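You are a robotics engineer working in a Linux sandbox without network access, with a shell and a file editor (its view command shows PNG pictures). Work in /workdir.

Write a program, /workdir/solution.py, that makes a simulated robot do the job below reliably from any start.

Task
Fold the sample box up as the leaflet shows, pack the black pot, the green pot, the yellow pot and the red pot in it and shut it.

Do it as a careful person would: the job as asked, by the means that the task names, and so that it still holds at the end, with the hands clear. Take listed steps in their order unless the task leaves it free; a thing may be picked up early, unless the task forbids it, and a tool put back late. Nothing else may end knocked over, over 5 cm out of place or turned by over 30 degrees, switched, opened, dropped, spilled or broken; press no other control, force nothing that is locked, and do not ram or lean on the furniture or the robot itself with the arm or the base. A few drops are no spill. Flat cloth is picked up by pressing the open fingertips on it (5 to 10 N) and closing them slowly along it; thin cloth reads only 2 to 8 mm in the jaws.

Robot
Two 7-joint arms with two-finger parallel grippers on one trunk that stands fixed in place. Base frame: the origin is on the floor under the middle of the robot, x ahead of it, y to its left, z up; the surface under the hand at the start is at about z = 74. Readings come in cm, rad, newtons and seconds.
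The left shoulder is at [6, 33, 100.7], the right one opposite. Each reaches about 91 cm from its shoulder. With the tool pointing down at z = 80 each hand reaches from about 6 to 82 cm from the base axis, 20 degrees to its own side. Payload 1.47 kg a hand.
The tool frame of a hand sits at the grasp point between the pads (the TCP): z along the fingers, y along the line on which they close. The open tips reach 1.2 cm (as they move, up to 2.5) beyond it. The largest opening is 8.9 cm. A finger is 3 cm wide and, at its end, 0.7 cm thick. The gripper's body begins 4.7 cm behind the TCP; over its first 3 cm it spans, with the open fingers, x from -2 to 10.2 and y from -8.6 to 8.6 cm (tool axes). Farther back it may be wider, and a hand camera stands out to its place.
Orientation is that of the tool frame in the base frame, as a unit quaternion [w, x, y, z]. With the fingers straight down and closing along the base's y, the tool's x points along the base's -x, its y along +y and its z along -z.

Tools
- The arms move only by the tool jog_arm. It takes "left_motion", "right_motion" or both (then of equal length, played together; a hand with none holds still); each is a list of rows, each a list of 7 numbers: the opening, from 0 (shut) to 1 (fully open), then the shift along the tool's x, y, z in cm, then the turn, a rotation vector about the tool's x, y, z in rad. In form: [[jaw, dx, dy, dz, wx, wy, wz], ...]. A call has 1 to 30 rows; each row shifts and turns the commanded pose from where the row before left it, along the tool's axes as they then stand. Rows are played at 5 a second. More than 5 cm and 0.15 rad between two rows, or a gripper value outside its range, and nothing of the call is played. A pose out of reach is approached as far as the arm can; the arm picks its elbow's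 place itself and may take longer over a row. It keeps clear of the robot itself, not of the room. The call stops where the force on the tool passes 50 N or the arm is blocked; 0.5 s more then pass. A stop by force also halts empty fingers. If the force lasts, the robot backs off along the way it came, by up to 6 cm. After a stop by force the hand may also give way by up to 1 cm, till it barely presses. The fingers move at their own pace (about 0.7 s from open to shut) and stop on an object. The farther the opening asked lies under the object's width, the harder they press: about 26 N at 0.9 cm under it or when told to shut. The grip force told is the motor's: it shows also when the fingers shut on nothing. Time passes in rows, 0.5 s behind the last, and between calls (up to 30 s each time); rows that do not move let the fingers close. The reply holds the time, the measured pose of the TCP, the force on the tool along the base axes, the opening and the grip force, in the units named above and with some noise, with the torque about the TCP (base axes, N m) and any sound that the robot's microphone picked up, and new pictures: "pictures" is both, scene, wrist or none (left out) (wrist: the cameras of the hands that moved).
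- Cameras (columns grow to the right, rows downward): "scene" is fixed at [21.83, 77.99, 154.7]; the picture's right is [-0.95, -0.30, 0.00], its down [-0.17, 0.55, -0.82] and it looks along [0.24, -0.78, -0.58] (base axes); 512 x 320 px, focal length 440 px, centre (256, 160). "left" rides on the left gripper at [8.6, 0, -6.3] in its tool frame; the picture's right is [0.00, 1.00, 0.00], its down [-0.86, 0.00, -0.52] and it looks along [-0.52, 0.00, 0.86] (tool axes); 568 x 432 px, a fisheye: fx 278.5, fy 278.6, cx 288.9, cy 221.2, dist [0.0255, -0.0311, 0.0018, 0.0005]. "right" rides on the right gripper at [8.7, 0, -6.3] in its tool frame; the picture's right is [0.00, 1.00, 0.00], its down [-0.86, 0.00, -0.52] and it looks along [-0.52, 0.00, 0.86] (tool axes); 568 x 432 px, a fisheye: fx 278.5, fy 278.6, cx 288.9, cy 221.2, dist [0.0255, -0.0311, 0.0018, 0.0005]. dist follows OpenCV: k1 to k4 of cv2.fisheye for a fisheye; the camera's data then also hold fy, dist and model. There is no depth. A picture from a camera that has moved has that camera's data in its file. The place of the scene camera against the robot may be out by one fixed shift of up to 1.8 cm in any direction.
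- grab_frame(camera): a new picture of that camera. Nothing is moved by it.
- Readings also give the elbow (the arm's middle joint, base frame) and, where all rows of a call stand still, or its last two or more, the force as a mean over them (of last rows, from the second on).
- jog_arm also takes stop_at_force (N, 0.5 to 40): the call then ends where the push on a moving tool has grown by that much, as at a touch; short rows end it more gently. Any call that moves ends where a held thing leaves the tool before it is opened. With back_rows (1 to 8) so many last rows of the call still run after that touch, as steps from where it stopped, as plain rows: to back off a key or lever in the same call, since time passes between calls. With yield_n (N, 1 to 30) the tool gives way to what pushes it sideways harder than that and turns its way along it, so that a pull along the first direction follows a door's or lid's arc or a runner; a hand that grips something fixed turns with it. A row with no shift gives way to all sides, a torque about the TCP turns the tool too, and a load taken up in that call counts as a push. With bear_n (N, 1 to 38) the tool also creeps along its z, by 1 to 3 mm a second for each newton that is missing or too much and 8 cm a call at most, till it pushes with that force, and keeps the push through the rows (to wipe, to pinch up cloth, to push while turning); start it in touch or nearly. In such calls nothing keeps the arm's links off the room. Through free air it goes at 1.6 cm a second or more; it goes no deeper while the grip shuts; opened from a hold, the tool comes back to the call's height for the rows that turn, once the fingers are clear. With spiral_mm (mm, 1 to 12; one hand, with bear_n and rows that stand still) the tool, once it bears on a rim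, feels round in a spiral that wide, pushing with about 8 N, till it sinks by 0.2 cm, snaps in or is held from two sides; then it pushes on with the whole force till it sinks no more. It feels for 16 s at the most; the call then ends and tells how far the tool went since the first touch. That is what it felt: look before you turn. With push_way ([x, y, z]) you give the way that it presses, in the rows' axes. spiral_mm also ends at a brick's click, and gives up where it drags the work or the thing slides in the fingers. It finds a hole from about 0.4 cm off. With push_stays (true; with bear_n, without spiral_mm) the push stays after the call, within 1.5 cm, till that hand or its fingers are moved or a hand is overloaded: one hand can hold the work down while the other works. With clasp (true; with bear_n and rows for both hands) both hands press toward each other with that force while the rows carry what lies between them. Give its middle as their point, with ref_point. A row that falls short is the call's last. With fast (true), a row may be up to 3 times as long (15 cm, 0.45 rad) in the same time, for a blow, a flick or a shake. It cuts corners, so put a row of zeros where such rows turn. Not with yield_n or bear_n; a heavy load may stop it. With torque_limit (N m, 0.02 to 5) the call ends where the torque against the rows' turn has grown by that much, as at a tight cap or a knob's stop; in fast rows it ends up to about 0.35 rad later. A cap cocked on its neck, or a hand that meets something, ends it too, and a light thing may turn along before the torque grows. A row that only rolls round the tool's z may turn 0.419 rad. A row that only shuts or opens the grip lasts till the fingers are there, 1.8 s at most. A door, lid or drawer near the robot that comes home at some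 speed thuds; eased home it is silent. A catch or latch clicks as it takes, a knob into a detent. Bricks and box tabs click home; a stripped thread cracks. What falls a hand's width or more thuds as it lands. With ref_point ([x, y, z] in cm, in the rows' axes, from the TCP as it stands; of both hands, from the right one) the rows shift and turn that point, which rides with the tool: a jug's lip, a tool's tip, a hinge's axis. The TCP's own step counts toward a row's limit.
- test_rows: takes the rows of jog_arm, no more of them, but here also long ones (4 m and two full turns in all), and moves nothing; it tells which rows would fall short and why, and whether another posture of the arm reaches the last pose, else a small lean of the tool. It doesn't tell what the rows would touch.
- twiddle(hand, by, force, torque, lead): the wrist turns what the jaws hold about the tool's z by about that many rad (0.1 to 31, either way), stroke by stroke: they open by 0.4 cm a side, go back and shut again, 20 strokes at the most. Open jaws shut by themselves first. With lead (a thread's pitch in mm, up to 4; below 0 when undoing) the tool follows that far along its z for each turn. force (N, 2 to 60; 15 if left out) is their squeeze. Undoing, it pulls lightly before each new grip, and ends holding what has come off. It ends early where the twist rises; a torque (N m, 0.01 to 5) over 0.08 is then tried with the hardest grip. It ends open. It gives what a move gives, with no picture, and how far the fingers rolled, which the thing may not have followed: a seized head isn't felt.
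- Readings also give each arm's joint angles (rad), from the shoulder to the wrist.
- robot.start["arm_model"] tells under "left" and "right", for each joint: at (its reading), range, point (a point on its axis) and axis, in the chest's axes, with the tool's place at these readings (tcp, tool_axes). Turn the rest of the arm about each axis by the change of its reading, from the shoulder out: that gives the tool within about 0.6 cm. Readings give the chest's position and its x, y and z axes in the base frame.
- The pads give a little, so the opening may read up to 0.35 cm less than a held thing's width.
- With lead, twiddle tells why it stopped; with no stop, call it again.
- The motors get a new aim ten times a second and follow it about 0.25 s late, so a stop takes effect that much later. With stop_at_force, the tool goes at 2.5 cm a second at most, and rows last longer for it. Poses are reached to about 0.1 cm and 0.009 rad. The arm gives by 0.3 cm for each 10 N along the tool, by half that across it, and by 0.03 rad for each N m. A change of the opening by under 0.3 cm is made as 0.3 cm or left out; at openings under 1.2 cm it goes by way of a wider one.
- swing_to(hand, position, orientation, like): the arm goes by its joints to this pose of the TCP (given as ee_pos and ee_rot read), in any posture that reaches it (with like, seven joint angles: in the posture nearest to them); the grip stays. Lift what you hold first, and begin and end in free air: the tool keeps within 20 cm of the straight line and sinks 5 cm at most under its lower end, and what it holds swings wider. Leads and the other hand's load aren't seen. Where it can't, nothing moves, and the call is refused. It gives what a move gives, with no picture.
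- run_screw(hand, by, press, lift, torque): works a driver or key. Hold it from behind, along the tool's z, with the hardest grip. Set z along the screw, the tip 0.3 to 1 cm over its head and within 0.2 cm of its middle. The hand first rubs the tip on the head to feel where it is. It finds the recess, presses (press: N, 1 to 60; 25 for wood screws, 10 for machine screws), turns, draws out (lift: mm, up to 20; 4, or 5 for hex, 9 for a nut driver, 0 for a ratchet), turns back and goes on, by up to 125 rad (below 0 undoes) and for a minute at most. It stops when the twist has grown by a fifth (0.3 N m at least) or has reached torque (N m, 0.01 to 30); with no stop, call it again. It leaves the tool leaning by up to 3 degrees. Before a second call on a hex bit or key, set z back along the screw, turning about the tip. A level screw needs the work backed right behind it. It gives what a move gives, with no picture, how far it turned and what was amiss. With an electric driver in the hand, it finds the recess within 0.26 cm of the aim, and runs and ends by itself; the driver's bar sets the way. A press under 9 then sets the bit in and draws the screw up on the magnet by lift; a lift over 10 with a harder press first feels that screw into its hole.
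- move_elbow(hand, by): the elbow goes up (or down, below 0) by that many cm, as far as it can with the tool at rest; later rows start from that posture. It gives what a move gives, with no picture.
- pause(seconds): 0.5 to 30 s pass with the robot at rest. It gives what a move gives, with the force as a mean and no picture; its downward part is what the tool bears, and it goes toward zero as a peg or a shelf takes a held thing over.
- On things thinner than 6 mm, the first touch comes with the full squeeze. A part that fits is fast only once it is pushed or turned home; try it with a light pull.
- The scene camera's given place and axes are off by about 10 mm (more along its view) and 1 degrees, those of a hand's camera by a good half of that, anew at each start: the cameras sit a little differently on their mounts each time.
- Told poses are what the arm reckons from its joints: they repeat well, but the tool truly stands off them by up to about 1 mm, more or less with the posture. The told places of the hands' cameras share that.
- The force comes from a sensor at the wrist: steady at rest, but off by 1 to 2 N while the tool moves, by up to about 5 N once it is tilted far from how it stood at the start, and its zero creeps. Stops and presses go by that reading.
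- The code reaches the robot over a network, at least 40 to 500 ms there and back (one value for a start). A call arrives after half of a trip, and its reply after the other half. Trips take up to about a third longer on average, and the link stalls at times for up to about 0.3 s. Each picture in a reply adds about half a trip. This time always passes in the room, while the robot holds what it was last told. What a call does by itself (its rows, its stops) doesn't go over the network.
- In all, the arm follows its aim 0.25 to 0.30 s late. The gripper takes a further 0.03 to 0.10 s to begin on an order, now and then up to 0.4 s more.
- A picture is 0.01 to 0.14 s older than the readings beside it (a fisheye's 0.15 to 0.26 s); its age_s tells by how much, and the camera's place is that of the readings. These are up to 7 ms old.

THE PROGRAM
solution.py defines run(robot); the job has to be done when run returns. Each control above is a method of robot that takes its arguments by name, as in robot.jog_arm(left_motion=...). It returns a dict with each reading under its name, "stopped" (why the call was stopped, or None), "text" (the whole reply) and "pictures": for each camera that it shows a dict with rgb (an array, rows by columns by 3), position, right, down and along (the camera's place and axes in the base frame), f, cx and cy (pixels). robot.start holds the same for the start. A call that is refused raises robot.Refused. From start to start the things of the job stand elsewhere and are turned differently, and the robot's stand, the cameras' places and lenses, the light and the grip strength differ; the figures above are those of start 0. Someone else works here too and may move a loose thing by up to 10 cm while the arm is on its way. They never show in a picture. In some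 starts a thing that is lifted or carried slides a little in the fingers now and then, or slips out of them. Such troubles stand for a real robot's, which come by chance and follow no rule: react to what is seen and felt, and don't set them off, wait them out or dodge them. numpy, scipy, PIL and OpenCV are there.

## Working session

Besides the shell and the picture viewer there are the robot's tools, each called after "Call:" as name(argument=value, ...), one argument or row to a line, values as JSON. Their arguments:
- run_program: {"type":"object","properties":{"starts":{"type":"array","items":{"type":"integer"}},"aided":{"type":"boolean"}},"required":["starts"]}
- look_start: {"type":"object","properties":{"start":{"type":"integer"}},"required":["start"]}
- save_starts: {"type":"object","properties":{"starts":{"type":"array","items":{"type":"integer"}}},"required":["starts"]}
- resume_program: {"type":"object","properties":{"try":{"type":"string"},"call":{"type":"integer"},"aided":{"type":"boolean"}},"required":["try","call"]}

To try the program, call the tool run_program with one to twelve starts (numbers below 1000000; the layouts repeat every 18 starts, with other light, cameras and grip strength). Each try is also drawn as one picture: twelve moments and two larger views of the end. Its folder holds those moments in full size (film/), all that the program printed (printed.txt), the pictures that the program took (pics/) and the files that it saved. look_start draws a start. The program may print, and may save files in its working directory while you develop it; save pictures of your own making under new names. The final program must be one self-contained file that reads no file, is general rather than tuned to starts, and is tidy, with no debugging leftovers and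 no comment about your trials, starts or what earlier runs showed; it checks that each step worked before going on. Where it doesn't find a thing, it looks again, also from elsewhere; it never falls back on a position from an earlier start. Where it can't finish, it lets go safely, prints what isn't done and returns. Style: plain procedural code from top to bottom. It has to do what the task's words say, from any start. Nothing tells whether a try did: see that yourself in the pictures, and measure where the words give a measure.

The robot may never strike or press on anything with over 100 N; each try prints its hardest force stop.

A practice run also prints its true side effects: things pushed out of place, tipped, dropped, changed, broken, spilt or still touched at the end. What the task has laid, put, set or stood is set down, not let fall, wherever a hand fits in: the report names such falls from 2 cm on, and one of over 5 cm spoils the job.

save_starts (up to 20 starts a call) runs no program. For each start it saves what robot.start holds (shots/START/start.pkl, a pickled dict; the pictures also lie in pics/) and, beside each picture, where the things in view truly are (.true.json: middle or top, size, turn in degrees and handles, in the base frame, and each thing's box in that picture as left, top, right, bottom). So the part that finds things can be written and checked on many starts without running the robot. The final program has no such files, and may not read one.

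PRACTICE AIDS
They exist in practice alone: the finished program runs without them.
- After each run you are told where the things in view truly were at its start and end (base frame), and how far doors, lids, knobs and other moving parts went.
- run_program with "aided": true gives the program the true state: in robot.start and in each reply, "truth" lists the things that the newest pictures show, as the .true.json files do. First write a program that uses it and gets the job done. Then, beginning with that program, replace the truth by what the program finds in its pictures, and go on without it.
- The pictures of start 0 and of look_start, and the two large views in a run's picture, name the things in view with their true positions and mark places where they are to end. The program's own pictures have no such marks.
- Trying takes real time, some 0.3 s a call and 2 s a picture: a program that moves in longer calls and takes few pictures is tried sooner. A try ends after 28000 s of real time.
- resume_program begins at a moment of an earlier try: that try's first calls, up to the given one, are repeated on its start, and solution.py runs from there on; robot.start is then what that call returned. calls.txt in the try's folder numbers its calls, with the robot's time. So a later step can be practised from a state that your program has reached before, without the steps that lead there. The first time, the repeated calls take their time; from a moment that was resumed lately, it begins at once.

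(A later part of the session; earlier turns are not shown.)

```bash
cd /workdir; ls; wc -l src/*.py; cat build.sh; cat dev_tail.py
```

```text
build.sh
cam.py
clear.py
cn.py
dev_tail.py
kin.py
lay.py
lib0.py
lib1.py
mont.py
off.py
ov.py
pics
pr.sh
runs
shots
solution.py
src
src_v1
start0
t1.py
t10.py
t2.py
t3.py
t4.py
t5.py
t6.py
t7.py
t8.py
t9.py
tmp
  265 src/a_core.py
  234 src/b_vision.py
  109 src/c_look.py
  345 src/d_fold.py
  168 src/e_pots.py
   62 src/f_run.py
 1183 total
#!/bin/bash
# build.sh [extra file]
cd /workdir; cat src/*.py $1 dev_tail.py > solution.py; python -m pyflakes solution.py 2>/dev/null | head; python -c "import ast;ast.parse(open('solution.py').read())"
# ======================= development wrapper (not part of the final program)
import sys as _sys, pickle as _pk, copy as _cp, time as _tm, traceback as _tb
_LOG=[]; _OUT=[]; _real_print=print
_AB={'right side':'sR','left side':'sL','right front ear':'eRF','left front ear':'eLF','right back ear':'eRB','left back ear':'eLB','front wall':'fw','wall top':'wt','inner wall':'iw','back wall':'bw','lid':'lid','lid flap':'flap','right lid wing':'wR','left lid wing':'wL'}
def _note(*a): _OUT.append(' '.join(str(x) for x in a))
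def print(*a): _note('PRINT',*a); _real_print(*a)
def _tag():
    f=_sys._getframe(2); names=[]
    while f and f.f_code.co_name not in ('run','_run'):
        if f.f_code.co_name not in ('play','<listcomp>','call','do_job') and not f.f_code.co_name.startswith('_'): names.append(f.f_code.co_name)
        f=f.f_back
    return '.'.join(names[::-1][-3:])
def _truth(r):
    T=r.get('truth') or []; H={t['name'][11:]:t['now'] for t in T if 'now' in t}
    s=' '.join(f'{a}={H[n]:.0f}' for n,a in _AB.items() if n in H and abs(H[n])>.7)
    for t in T:
        if t['name']=='sample box': s+=f" box={t['centre'][:2]},{t['yaw']}"
    return s
def _snapshot(): return _cp.deepcopy({k:v for k,v in now.items() if k not in ('robot','reply')})
class _Robot:
    def __init__(s,r): s.r=r; s.start=r.start; s.Refused=r.Refused; s.n=0
    def __getattr__(s,name):
        def call(**kw):
            tag=_tag(); s.n+=1
            try: r=getattr(s.r,name)(**kw)
            except s.r.Refused as e: _note(s.n,tag,'REFUSED',e); raise
            _LOG.append(dict(n=s.n,tag=tag,name=name,kw=kw,r=dict(r),now=_snapshot()))
            if name=='grab_frame':
                if r.get('truth'): _note(s.n,tag,'TRUE',_truth(r))
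                return r
            old=now['reply']; now['reply']=r; t=f"{s.n} t={r['clock']} {tag}"
            for h in HANDS:
                if h+'_motion' in kw or kw.get('hand')==h:
                    t+=f" | {h[0]} tip={np.round(tip(h),2).tolist()} e={np.round(tool_pose(h)[0]-now['aim'][h][0],1).tolist()} F={np.round(force(h),1).tolist()} w={r[h+'_grip_width']} q={np.round(r[h+'_joint angles'],1).tolist()}"
            if r['stopped']: t+=' STOP '+str(r['stopped'])[:110]
            for l in r['text'].split('\n'):
                if not l.startswith(('left_','right_','chest','clock','stopped in','stops so far')) and 'joints allow' not in l: t+=' ## '+l
            _note(t); now['reply']=old
            return r
        return call
_fit_box=fit_box
def fit_box(*a,**k):
    t=_tm.time(); q=_fit_box(*a,**k)
    _note('   FIT',np.round(now['place'],2).tolist(),q[0],round(q[1],2),' '.join(f"{''.join(w[0] for w in n.split()) if ' ' in n else n}={v:.0f}" for n,v in now['angles'].items() if abs(v)>1.5),f'{_tm.time()-t:.1f}s', {h:np.round(m,2).tolist() for h,m in now['mounts'].items()} if k.get('calibrate') else '')
    return q
_run=run
def run(robot):
    rb=_Robot(robot)
    try:
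        if 'RESUME' in globals():
            L=_pk.load(open(RESUME[0],'rb')); e=[l for l in L if l['n']==RESUME[1]][0]
            now.update(e['now']); now.update(robot=rb,reply=[l for l in L if l['n']<=RESUME[1] and l['name']!='grab_frame'][-1]['r']); rb.n=RESUME[1]
            RESUME[2](rb)
        else: _run(rb)
    finally:
        _pk.dump(_LOG,open('log.pkl','wb')); open('out.txt','w').write('\n'.join(_OUT))
```

```bash
cd /workdir; cat src/a_core.py src/b_vision.py
```

```text
"""Fold the sample box, pack the four pots in it and shut it.

Lengths are in cm and angles in degrees. Most places are given in the box
frame: its origin is on the table under the middle of the box's floor, y points
to the lid and x away from the robot (so it is a mirrored frame when the lid
lies to the robot's right). The "lid hand" is the one on the lid's side, the
"front hand" is the other.
"""
import cv2
import numpy as np
from scipy.optimize import least_squares
from scipy.spatial.transform import Rotation

X, Y, Z = np.eye(3)
HANDS = ("left", "right")
LID, FRONT = 1, -1
SIDES = {-1: "near", 1: "far"}
ENDS = {FRONT: "front", LID: "back"}
FRONT_PANELS = ("front wall", "wall top", "inner wall")
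COLOURS = ("black", "green", "yellow", "red")

CARD = 0.3
POT_HEIGHT = 2.5
POT_WIDTH = 4.0
SLOTS = np.array([[-3.5, 3.6, CARD], [3.5, 3.6, CARD], [-3.5, -3.1, CARD], [3.5, -3.1, CARD]])

FULL_OPENING = 8.89
POSTURE = [0.2, 0.1, 0.4, 2.0, 0.0, 1.0, 0.6]
JOINT_GIVE = np.array([0.4, 1.1, 1.3, 1.1, 3.0, 1.7, 8.0]) * 1e-5
EVEN_GIVE = 0.025
EDGE_PUSH = 17.0

now = {}


def sin(angle):
    return np.sin(np.radians(angle))


def cos(angle):
    return np.cos(np.radians(angle))


def turn(vector):
    return Rotation.from_rotvec(vector, degrees=True).as_matrix()


def need(condition, complaint):
    if not condition:
        raise RuntimeError(complaint)


# ------------------------------------------------------------------ the blank

def mirrored(half):
    return half + [(-x, y) for x, y in reversed(half)]


# name: (parent, distance of the crease from the origin, way out from it, flat outline)
PANELS = {
    "floor": (None, 0.0, Y, mirrored([(8.15, -8.65), (8.15, 8.66)])),
    "front wall": ("floor", 8.65, -Y, mirrored([(8.15, -8.65), (8.15, -13.75)])),
    "wall top": ("front wall", 13.75, -Y, mirrored([(7.8, -13.75), (7.8, -14.43)])),
    "inner wall": ("wall top", 14.43, -Y, mirrored(
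        [(7.8, -14.43), (7.5, -19.2), (6.07, -19.2), (6.07, -19.5), (2.8, -19.5), (2.8, -19.2)])),
    "back wall": ("floor", 8.66, Y, mirrored([(8.15, 8.66), (8.15, 13.76)])),
    "lid": ("back wall", 13.76, Y, mirrored([(7.85, 13.76), (7.85, 30.07)])),
    "flap": ("lid", 30.07, Y, mirrored([(7.3, 30.07), (6.1, 34.4)])),
}
for s, side in SIDES.items():
    PANELS[f"{side} side"] = ("floor", 8.15, s * X, [
        (s * 8.15, -8.32), (s * 13.15, -8.32), (s * 13.15, 8.32), (s * 8.15, 8.32)])
    PANELS[f"{side} wing"] = ("lid", 7.72, s * X, [(s * x, y) for x, y in (
        (7.72, 14.35), (9.22, 15.1), (10.72, 16.9), (12.0, 19.2), (12.0, 27.8), (7.72, 29.45))])
    for e, end in ENDS.items():
        PANELS[f"{side} {end} ear"] = (f"{side} side", 8.32, e * Y, [(s * x, e * y) for x, y in (
            (8.4, 8.32), (13.0, 8.32), (13.0, 12.2), (12.0, 14.2), (8.4, 14.2))])

# Patches of table beside the flat blank that the fingers and the hands need.
FINGER_LANES = [np.array([(x0, y0), (x1, y0), (x1, y1), (x0, y1)], np.float32) for x0, x1, y0, y1 in (
    (13, 17, -1.6, 1.6), (12, 15.8, 21.9, 25.1), (-1.5, 1.5, -23.2, -19), (-13, 13.5, 12, 39))]


def box_frame(place=None):
    """Origin and axes of the box frame for a place (x, y, turn) of the box."""
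    x, y, yaw = now["place"] if place is None else place
    return np.array([x, y, now["table"]]), turn(yaw * Z) @ np.diag([1, now["mirror"], 1])


def to_box(points, place=None):
    origin, axes = box_frame(place)
    return (points - origin) @ axes


def to_base(points, place=None):
    origin, axes = box_frame(place)
    return points @ axes.T + origin


def folded(place, angles):
    """For each panel, the rotation and shift that take it from the flat blank to the base frame."""
    origin, axes = box_frame(place)
    frames = {None: (axes, origin)}
    for name, (parent, distance, out, _) in PANELS.items():
        axes, origin = frames[parent]
        crease = distance * out + CARD / 2 * Z
        fold = turn(angles[name] * np.cross(out, Z))
        frames[name] = (axes @ fold, origin + axes @ (crease - fold @ crease))
    return [frames[name] for name in PANELS]


def faces(place, angles):
    """The corners of both faces of every panel, in the base frame."""
    return [np.array([(x, y, z) for x, y in panel[3]]) @ axes.T + origin
            for panel, (axes, origin) in zip(PANELS.values(), folded(place, angles)) for z in (0, CARD)]


def rim_points():
    """Points along the panels' edges: their panel, flat position and the edge's direction."""
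    index, points, ways = [], [], []
    for i, (_, _, _, outline) in enumerate(PANELS.values()):
        corners = np.array([(x, y, CARD / 2) for x, y in outline])
        for a, b in zip(corners, np.roll(corners, -1, axis=0)):
            length = np.linalg.norm(b - a)
            for along in np.arange(0.5, length - 0.45, 0.5):
                index.append(i)
                points.append(a + (b - a) * along / length)
                ways.append((b - a) / length)
    return np.array(index), np.array(points), np.array(ways)


RIM_PANEL, RIM_POINT, RIM_WAY = rim_points()


# ------------------------------------------------------------------- the arms

def reading(hand, name):
    return now["reply"][f"{hand}_{name}"]


def tool_pose(hand):
    w, x, y, z = reading(hand, "ee_rot")
    return np.array(reading(hand, "ee_pos"), float), Rotation.from_quat([x, y, z, w]).as_matrix()


def take_stock(hand):
    """Take the measured pose as the one from which the next rows start."""
    now["aim"][hand] = (*tool_pose(hand), now["aim"][hand][2])


def finger_reach(opening):
    """How far the fingertips stand out beyond the TCP."""
    return np.sqrt(5.5 ** 2 - ((opening - 1.8) / 2) ** 2) - 2.98


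def tip(hand):
    position, axes = tool_pose(hand)
    return to_box(position + axes[:, 2] * finger_reach(min(reading(hand, "grip_width"), FULL_OPENING)))


def force(hand):
    return np.array(reading(hand, "force")) @ box_frame()[1]


def give(hand, load):
    """How far the fingertips yield to a force on them, in the arm's present posture."""
    model = now["arm model"][hand]
    axes, origin = np.eye(3), np.array(now["reply"]["chest position"], float)
    levers = []
    for point, axis, zero, angle in zip(
            np.array(model["point"]), np.array(model["axis"]), model["at"], reading(hand, "joint angles")):
        levers.append(np.cross(axes @ axis, to_base(tip(hand)) - (axes @ point + origin)))
        joint = turn(np.degrees(angle - zero) * axis)
        axes, origin = axes @ joint, origin + axes @ (point - joint @ point)
    jacobian = np.array(levers) @ box_frame()[1]
    return jacobian.T @ (JOINT_GIVE * (jacobian @ load)) + EVEN_GIVE * load


def stance(camera=0.0, x=0.0, y=0.0):
    """Tool axes: fingers down, the camera at that bearing, the wrist leaning so far toward x and y."""
    return turn([-y, x, 0]) @ turn(camera * Z) @ np.diag([1.0, -1.0, -1.0])


def pose(point, axes, opening=0.0, offset=(0, 0, 0), place=None):
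    """The aim that puts the fingertips, or a point at that offset from them, at a point."""
    position = np.array(point, float) - axes @ (np.array(offset, float) + finger_reach(opening) * Z)
    return to_base(position, place), box_frame(place)[1] @ axes @ np.diag([1, now["mirror"], 1]), opening


def touching(point, axes, way=-Z):
    """The aim that puts the corner of the shut fingertips that leads along a way at a point."""
    lead = np.clip(20 * (way @ axes), -1, 1)
    return pose(point, axes, offset=lead * [1.5, 0.45, 0])


def shifted(hand, shift=(0, 0, 0), opening=None):
    position, axes, old = now["aim"][hand]
    return position + box_frame()[1] @ np.array(shift, float), axes, old if opening is None else opening


def play(paths, step=4.0, dwell=0, **options):
    """Move each hand through its list of aims, all in step; give the reason of a stop, if any."""
    count = max(len(path) for path in paths.values()) + dwell
    rows = {hand: [] for hand in paths}
    for i in range(count):
        legs = {}
        for hand, path in paths.items():
            start, axes, _ = now["aim"][hand]
            end, end_axes, opening = now["aim"][hand] = path[min(i, len(path) - 1)]
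            legs[hand] = (axes, end - start, Rotation.from_matrix(axes.T @ end_axes).as_rotvec(), opening)
        parts = max(max(1, np.linalg.norm(shift) / step, np.linalg.norm(twist) / 0.14)
                    for _, shift, twist, _ in legs.values())
        parts = int(np.ceil(parts - 1e-6))
        for hand, (axes, shift, twist, opening) in legs.items():
            for _ in range(parts):
                row = [np.clip(opening / FULL_OPENING, 0, 1), *(shift @ axes / parts), *(twist / parts)]
                rows[hand].append([float(value) for value in row])
                axes = axes @ Rotation.from_rotvec(twist / parts).as_matrix()
    for first in range(0, max(len(each) for each in rows.values()), 30):
        motions = {f"{hand}_motion": rows[hand][first:first + 30] for hand in paths}
        reply = now["reply"] = now["robot"].jog_arm(**motions, **options)
        now["clicks"] += reply["text"].count("click")
        if reply["stopped"]:
            for hand in paths:
                take_stock(hand)
            return reply["stopped"]
    return None


def move(paths, **options):
    """A move that has to run to its end."""
    stop = play(paths, **options)
    need(not stop, f"a move was stopped ({stop})")
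    need("out of reach" not in now["reply"]["text"], "a pose was out of reach")


def travel(paths, **options):
    """A move that ends in free air, where any miss can be measured and made up."""
    for _ in range(3):
        stop = play(paths, dwell=2, **options)
        need(not stop, f"a move was stopped ({stop})")
        missed = {}
        for hand, path in paths.items():
            position, axes = tool_pose(hand)
            twist = Rotation.from_matrix(axes.T @ path[-1][1]).magnitude()
            if np.linalg.norm(position - path[-1][0]) > 0.2 or twist > 0.015:
                take_stock(hand)
                missed[hand] = path[-1:]
        paths = missed
        if not paths:
            return
    need(all(np.linalg.norm(tool_pose(hand)[0] - path[-1][0]) < 0.6 for hand, path in paths.items()),
         "a pose was out of reach")


def swing(hand, aim):
    x, y, z, w = Rotation.from_matrix(aim[1]).as_quat().tolist()
    now["reply"] = now["robot"].swing_to(hand=hand, position=aim[0].tolist(), orientation=[w, x, y, z], like=POSTURE)
    take_stock(hand)


def wait(seconds):
    now["reply"] = now["robot"].pause(seconds=seconds)


# ---------------------------------------------------------------- the cameras

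CELL = 0.25
MAP_X, MAP_Y = np.meshgrid(np.arange(0, 110, CELL), np.arange(-80, 80, CELL), indexing="ij")


def new_view(name, picture):
    rgb = cv2.GaussianBlur(np.asarray(picture["rgb"], np.float32), (0, 0), 0.7)
    warmth = rgb[..., 0] - rgb[..., 2]
    return {"name": name, "lens": picture, "rgb": rgb, "warmth": warmth, "tint": warmth / (rgb.sum(axis=2) + 30),
            "position": np.array(picture["position"], float),
            "axes": np.array([picture[axis] for axis in ("right", "down", "along")], float).T}


def snap(*names):
    return [new_view(name, now["robot"].grab_frame(camera=name)["pictures"][name]) for name in names]


def camera_pose(view, mounts=None):
    """The told place and axes of a camera, put right for how it sits on its mount."""
    mount = (mounts or now["mounts"]).get(view["name"], np.zeros(6))
    return view["position"] + view["axes"] @ mount[:3], view["axes"] @ turn(mount[3:])


def pixels(view, points):
    position, axes = camera_pose(view)
    lens = view["lens"]
    x, y, z = np.moveaxis((points - position) @ axes, -1, 0)
    if lens.get("model") == "fisheye":
        radius = np.hypot(x, y) + 1e-9
        angle = np.minimum(np.arctan2(radius, z), 1.5)
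        scale = angle * np.polyval([*lens["dist"][::-1], 1], angle ** 2) / radius
    else:
        scale = 1 / np.maximum(z, 1e-3)
    return np.stack([lens["cx"] + lens["f"] * scale * x, lens["cy"] + lens.get("fy", lens["f"]) * scale * y], -1)


def sample(view, layer, points):
    spots = np.clip(pixels(view, points), -10, 3000).astype(np.float32)
    return cv2.remap(view[layer], spots[..., 0], spots[..., 1], cv2.INTER_LINEAR)


def from_above(view, layer, height=0.0):
    """A layer of a picture as a map of the level plane at that height over the table."""
    return sample(view, layer, np.dstack([MAP_X, MAP_Y, np.full(MAP_X.shape, now["table"] + height)]))


def card_or_table(view, height=0.0):
    """A map that is 1 where the picture has the card's colour, -1 where it has the table's, else 0."""
    tint = from_above(view, "tint", height)
    return (tint > 0.09).astype(np.float32) - (tint < -0.07)


def on_table(points, eye):
    """Where points fall on the table as seen from a camera."""
    drop = np.maximum(eye[2] - points[..., 2:], 3.0)
    return eye + (points - eye) * (eye[2] - now["table"]) / drop


def cells(points):
    return (points[..., :2] - [MAP_X[0, 0], MAP_Y[0, 0]]) / CELL


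def value_at(chart, points):
    fine = len(chart) // len(MAP_X)
    row, column = np.clip(np.round(fine * cells(points)).astype(int), 0, np.array(chart.shape[:2]) - 1).T
    return chart[row, column]


def silhouette(view, outlines, fine=1):
    """A map, so many times finer than the others, of the table that the box hides from a camera."""
    eye = camera_pose(view)[0]
    hidden = np.zeros(fine * np.array(MAP_X.shape), np.uint8)
    for corners in outlines:
        polygon = np.round(16 * fine * cells(on_table(corners, eye))[:, ::-1]).astype(np.int32)
        cv2.fillPoly(hidden, [polygon], 1, shift=4)
    return hidden


def ring(inner, outer):
    span = np.arange(-int(outer / CELL), int(outer / CELL) + 1) * CELL
    radius = np.hypot(*np.meshgrid(span, span))
    return ((inner <= radius) & (radius <= outer)).astype(np.uint8)


def disc(radius):
    return ring(0, radius)


def search_box(views, yaws):
    """The place at which the box's silhouette best matches the pictures, and the match (1 at most)."""
    best = (-1.0, now["place"])
    charts = [card_or_table(view)[::2, ::2] for view in views]
    for yaw in yaws:
        x, y, _ = now["place"]
        outlines = faces((x, y, yaw), now["angles"])
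        spectrum = 0
        for view, chart in zip(views, charts):
            inside = silhouette(view, outlines)[::2, ::2]
            around = cv2.dilate(inside, disc(2.5)[::2, ::2]) - inside
            pattern = (inside / max(inside.sum(), 1) - around / max(around.sum(), 1)).astype(np.float32)
            spectrum = spectrum + cv2.mulSpectrums(cv2.dft(chart), cv2.dft(pattern), 0, conjB=True)
        match = np.fft.fftshift(cv2.idft(spectrum, flags=cv2.DFT_SCALE | cv2.DFT_REAL_OUTPUT)) / (2 * len(views))
        shift = (np.array(np.unravel_index(match.argmax(), match.shape)) - np.array(match.shape) // 2) * 2 * CELL
        if match.max() > best[0]:
            best = (match.max(), np.array([x + shift[0], y + shift[1], yaw]))
    return best[1], best[0]


def choose_folds(views, choices):
    """Of several sets of fold angles, take the one that the pictures bear out; the first wins a tie."""
    charts = [card_or_table(view) for view in views]
    scores = []
    for choice in choices:
        outlines = faces(now["place"], {**now["angles"], **choice})
        covered = sum((chart * silhouette(view, outlines)).sum() for view, chart in zip(views, charts))
        scores.append(covered * CELL ** 2 - 0.03 * sum(abs(choice[name] - choices[0][name]) for name in choice))
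    now["angles"].update(choices[int(np.argmax(scores))])


def rim_in_base(place, angles, chosen, offset):
    """Chosen rim points, each moved by an offset in the flat blank, in the base frame."""
    axes, origins = (np.array(part)[RIM_PANEL[chosen]] for part in zip(*folded(place, angles)))
    return np.einsum("nij,nj->ni", axes, RIM_POINT[chosen] + offset) + origins


def find_edges(view, span):
    """Follow the box's silhouette and find the step from card to table within so many pixels of it."""
    place, angles = now["place"], now["angles"]
    eye, axes = camera_pose(view)
    hidden = silhouette(view, faces(place, angles), 4)
    every = np.arange(len(RIM_POINT))
    spot, ahead, above = (on_table(rim_in_base(place, angles, every, offset), eye)
                          for offset in (0, 0.1 * RIM_WAY, 0.1 * Z))
    out = np.cross(ahead - spot, Z)
    out /= np.linalg.norm(out, axis=1, keepdims=True) + 1e-9
    sign = value_at(hidden, spot - 0.6 * out).astype(int) - value_at(hidden, spot + 0.6 * out)
    chosen = np.flatnonzero(sign)
    out = (sign[:, None] * out)[chosen]
    face = np.sign(((above - spot)[chosen] * out).sum(axis=1))[:, None] * CARD / 2 * Z
    spot = on_table(rim_in_base(place, angles, chosen, face), eye)
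    pitch = 0.1 / (np.linalg.norm(pixels(view, spot + 0.1 * out) - pixels(view, spot), axis=1) + 1e-3)

    offsets = np.arange(-span - 3, span + 3.1, 0.5)
    line = spot[:, None] + (pitch[:, None] * offsets)[..., None] * out[:, None]
    warmth, tint = sample(view, "warmth", line), sample(view, "tint", line)
    fall = warmth[:, 4:-8] - warmth[:, 8:-4]
    outermost = value_at(hidden, spot + 0.15 * out) == 0
    fitting = (tint[:, :-12] > 0.06) & (tint[:, 12:] < -0.07) & outermost[:, None]
    peak = np.clip(np.argmax(fall * fitting, axis=1), 1, fall.shape[1] - 2)
    rows = np.arange(len(peak))
    before, top, after = (fall[rows, peak + k] for k in (-1, 0, 1))
    found = fitting[rows, peak] & (top >= np.maximum(before, after)) & (top > 8)
    offset = offsets[peak + 6] + 0.25 * (after - before) / (2 * top - before - after + 1e-6)
    rays = (spot + (offset * pitch)[:, None] * out - eye) @ axes
    return view, chosen[found], face[found], out[found], pitch[found], rays[found]


def fit_box(views, loose=(), calibrate=False):
    """Fit the box's place and the loose folds, or the cameras' mounts, to the edges in the pictures.

    Gives the number of edge points that fit and their share of all that were found.
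    """
    cameras = HANDS if calibrate else ()
    values = np.concatenate([now["place"], [0.0], [now["angles"][name] for name in loose],
                             *(now["mounts"][name] for name in cameras)])
    expected = np.concatenate([values[:4 + len(loose)], np.zeros(6 * len(cameras))])
    spread = np.array([10, 10, 20, 0.2] + [5.0] * len(loose) + [0.3] * 6 * len(cameras))

    def unpack(values):
        angles = {**now["angles"], **dict(zip(loose, values[4:]))}
        mounts = {**now["mounts"], **dict(zip(cameras, values[4 + len(loose):].reshape(-1, 6)))}
        return values[:3], angles, mounts

    def misses(values):
        place, angles, mounts = unpack(values)
        parts = []
        for view, chosen, face, out, pitch, rays in edges:
            eye, axes = camera_pose(view, mounts)
            rays = rays @ axes.T
            seen = eye + rays * (now["table"] - eye[2]) / rays[:, 2:]
            model = on_table(rim_in_base(place, angles, chosen, face), eye)
            parts.append(((seen - model) * out).sum(axis=1) / pitch - values[3])
        return np.concatenate(parts)

    for span, slack in ((16, 4.0), (10, 2.0), (5, 1.0), (3, 0.7)):
        edges = [find_edges(view, span) for view in views]
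        for _ in range(2):
            weights = (1 + (misses(values) / slack) ** 2) ** -0.5
            values = least_squares(lambda v: np.concatenate([weights * misses(v), (v - expected) / spread]),
                                   values, method="lm", max_nfev=3 * (len(values) + 1)).x
        now["place"], now["angles"], now["mounts"] = unpack(values)
    edges = [find_edges(view, 8) for view in views]
    good = np.abs(misses(values)) < 1.5
    return good.sum(), good.sum() / max(len(good), 1)


def find_table(views):
    """A map of the bare table top."""
    seen = np.any([card_or_table(view) < 0 for view in views], axis=0).astype(np.uint8)
    count, patches, sizes, _ = cv2.connectedComponentsWithStats(cv2.morphologyEx(seen, cv2.MORPH_OPEN, disc(0.8)))
    need(count > 1, "the table was not found")
    return (patches == 1 + sizes[1:, cv2.CC_STAT_AREA].argmax()).astype(np.uint8)


def mean_over(chart, shape):
    return cv2.filter2D(chart, -1, shape / shape.sum())


def find_pots(views):
    """The pots' places by colour: each shows a white label in the ring of its cap."""
    cap = np.argwhere(ring(1.6, 1.9)) - int(1.9 / CELL)
    found = []
    for view in views:
        rgb = from_above(view, "rgb", POT_HEIGHT)
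        white, label = rgb.min(axis=2), mean_over(rgb, disc(1.1))
        contrast = 1 - (cv2.dilate(white, ring(1.7, 2.1)) + 20) / (label.min(axis=2) + 20)
        score = cv2.GaussianBlur(contrast, (0, 0), 0.6)
        surround = mean_over(np.abs(card_or_table(view, POT_HEIGHT)), ring(2.5, 4.5))
        peaks = (score == cv2.dilate(score, disc(2.0))) & (score > 0.15) & (surround > 0.4)
        for cell in np.argwhere(peaks[8:-8, 8:-8]) + 8:
            r, g, b = (rgb[tuple((cell + cap).T)] / label[tuple(cell)]).T
            likeness = np.array([0.2 - np.ptp([r, g, b], axis=0) / 2, g - (r + b) / 2, np.minimum(r, g) - b, r - g])
            votes = ((likeness == likeness.max(axis=0)) & (likeness > 0.05)).mean(axis=1)
            near = tuple(slice(i - 2, i + 3) for i in cell)
            weight = np.maximum(score[near] - 0.6 * score[tuple(cell)], 0)
            place = np.array([*(np.average(chart[near], weights=weight) for chart in (MAP_X, MAP_Y)), now["table"]])
            if votes.max() > 0.75:
                found.append((score[tuple(cell)], COLOURS[votes.argmax()], place))
    pots = {}
    for _, colour, place in sorted(found, key=lambda each: -each[0]):
        if colour not in pots and all(np.linalg.norm(place - other) > 3 for other in pots.values()):
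            pots[colour] = place
    return pots
```

```bash
cd /workdir; cat src/c_look.py src/f_run.py
```

```text
# ------------------------------------------------------------ finding things

def arm(end):
    """The hand on the lid's side (LID) or on the front wall's side (FRONT)."""
    return HANDS[0] if end * now["mirror"] > 0 else HANDS[1]


def lid_is_up():
    return now["angles"]["back wall"] > 10


def go_to_lookouts(x=-5.5, lean=-10.0, spread=0.0):
    """Lift both hands clear of the card and take them, apart, to where they see the box."""
    crowded = tip(arm(LID))[1] - tip(arm(FRONT))[1] < 25
    paths = {}
    for end in (LID, FRONT):
        hand = arm(end)
        high = lid_is_up() and end == LID
        rise = max(0.0, (24 if high else 11) - tip(hand)[2])
        paths[hand] = [shifted(hand, rise * Z), shifted(hand, [0, 8 * end * crowded, rise], 0.0),
                       pose([x, 5 + (15 + spread) * end, 24 if high else 19], stance(0, lean))]
    travel(paths)


def unsettled():
    """The folds that may have sprung or been pushed since the last look."""
    angles = now["angles"]
    locked = angles["inner wall"] > 85
    return [name for name, (parent, *_) in PANELS.items()
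            if parent and max(angles[name], angles[parent]) > 10
            and not (locked and (name in FRONT_PANELS or name.endswith("front ear")))]


def locate(views, doubtful=()):
    """Bring the places of box and pots and the folds up to date; tell whether the pictures bear them out."""
    before = now["place"], dict(now["angles"])
    place, _ = search_box(views, now["place"][2] + np.arange(-40, 41, 5))
    if np.abs((place - now["place"]) / [1.2, 1.2, 6]).max() > 1:
        now["place"] = place
    for name in doubtful:
        angles = range(-40 if name.endswith("ear") else 0, 101, 10)
        choose_folds(views, [{name: angle} for angle in (now["angles"][name], *angles)])
    count, share = fit_box(views, list(dict.fromkeys([*doubtful, *unsettled()])))
    if count < 100 or share < 0.7:
        now["place"], now["angles"] = before
        return False
    now["seen"] = find_pots(views)
    now["pots"].update(now["seen"])
    return True


def look(doubtful=()):
    for x, spread, names in ((-5.5, 0, doubtful), (-3, -3, [*doubtful, *unsettled()]), (-8, 4, unsettled())):
        go_to_lookouts(x, spread=spread)
        if locate(snap(*HANDS), names):
            return
    need(False, "the box was not found")


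def look_for_pots():
    missing = set(COLOURS)
    for x, spread in ((8, 0), (3, 10), (8, -3), (-2, 0), (8, 16)):
        go_to_lookouts(x, -25, spread)
        if locate(snap(*HANDS)):
            missing -= set(now["seen"])
        if not missing:
            return
    need(False, f"these pots were not found: {', '.join(missing)}")


def feel_table():
    """Take the table's height from a touch on the floor of the blank."""
    hand = arm(FRONT)
    travel({hand: [pose([0, -4, 15], stance()), pose([0, -4, 3], stance())]})
    need(play({hand: [pose([0, -4, -3], stance())]}, step=0.25, stop_at_force=4), "the table was not felt")
    now["table"] += tip(hand)[2] - CARD
    travel({hand: [shifted(hand, 15 * Z)]})


def survey_views(x, y, z, camera, lean):
    middle = (now["place"][0], np.clip(now["place"][1], -8, 8), 0)
    travel({arm(end): [pose([x, y * end, z], stance(camera * end, lean), place=middle)] for end in (LID, FRONT)})
    return snap(*HANDS)


def survey():
    """Find the blank, the table's height and near edge, and how the cameras sit on the hands."""
    for end in (LID, FRONT):
        swing(arm(end), pose([-5, 26 * end, 30], stance(60 * end)))
    for x in (0, -6, 5, 0):
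        views = survey_views(x, 20, 28, 90, 0)
        place, match = search_box(views, range(-180, 180, 5))
        if match < 0.35:
            continue
        now["mirror"] = 1 if cos(place[2]) > 0 else -1
        now["place"] = np.array([place[0], place[1], (place[2] + 90) % 180 - 90])
        views += survey_views(8, 16, 22, 0, -25)
        feel_table()
        views += survey_views(0, 16, 13, 45, 0)
        now["mounts"] = {hand: np.zeros(6) for hand in HANDS}
        count, share = fit_box(views, calibrate=True)
        if count > 500 and share > 0.9:
            now["bare table"] = find_table(views)
            now["edge"] = MAP_X[np.argmax(now["bare table"].sum(axis=1) * CELL > 15), 0]
            now["pots"] = find_pots(views)
            return
    need(False, "the blank was not found")


# -------------------------------------------------------------------- the job

def let_go():
    """Take the load off both hands and free them of what they hold."""
    for hand in HANDS:
        take_stock(hand)
    if now["holding"] and reading(now["holding"], "grip_width") > 3.4:
        set_down(now["holding"])
    now["holding"] = None
    for hand in HANDS:
        if reading(hand, "grip_width") > now["aim"][hand][2] + 0.1:
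            play({hand: [shifted(hand, opening=reading(hand, "grip_width") + 2)]}, dwell=3)


def attempt(step, *arguments):
    """Try a step once; tell whether it ran to its end."""
    try:
        step(*arguments)
        return True
    except (RuntimeError, now["robot"].Refused) as trouble:
        print(f"{step.__name__}: {trouble}")
        let_go()
        return False


def work(goals, step, *arguments):
    """Repeat a step until the pictures show the folds named in goals at about these angles."""
    for tries in range(5):
        if now["angles"]["near side"] > 70 and not well_placed():
            make_room()
        attempt(step, *arguments)
        look(list(goals))
        if all(now["angles"][name] >= angle - 1.5 * tries for name, angle in goals.items()):
            return
    need(False, f"could not fold the {', '.join(goals)}")


def run(robot):
    now.update(robot=robot, reply=robot.start, clicks=0, holding=None, table=74.0, mirror=1,
               place=np.array([45.0, 0.0, 0.0]), angles=dict.fromkeys(PANELS, 0.0),
               mounts={hand: np.zeros(6) for hand in HANDS})
    now["arm model"] = robot.start["arm_model"]
    now["aim"] = {hand: (*tool_pose(hand), 0.0) for hand in HANDS}
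    try:
        survey()
        look()
        for side, name in SIDES.items():
            work({f"{name} side": 84.5}, fold_side, side)
        for end in (LID, FRONT):
            work({f"{name} {ENDS[end]} ear": 75 for name in SIDES.values()}, fold_ears, end)
        work({"front wall": 85, "inner wall": 85}, fold_front)
        for side, name in SIDES.items():
            work({f"{name} wing": 89}, fold_wing, side)
        work({"flap": 52}, fold_flap)
        work({"back wall": 20}, raise_lid)
        pack_pots()
        look(["back wall", "lid"])
        work({"back wall": 85, "lid": 85}, shut_lid)
    except (RuntimeError, robot.Refused) as trouble:
        print(f"Not done: {trouble}")
```

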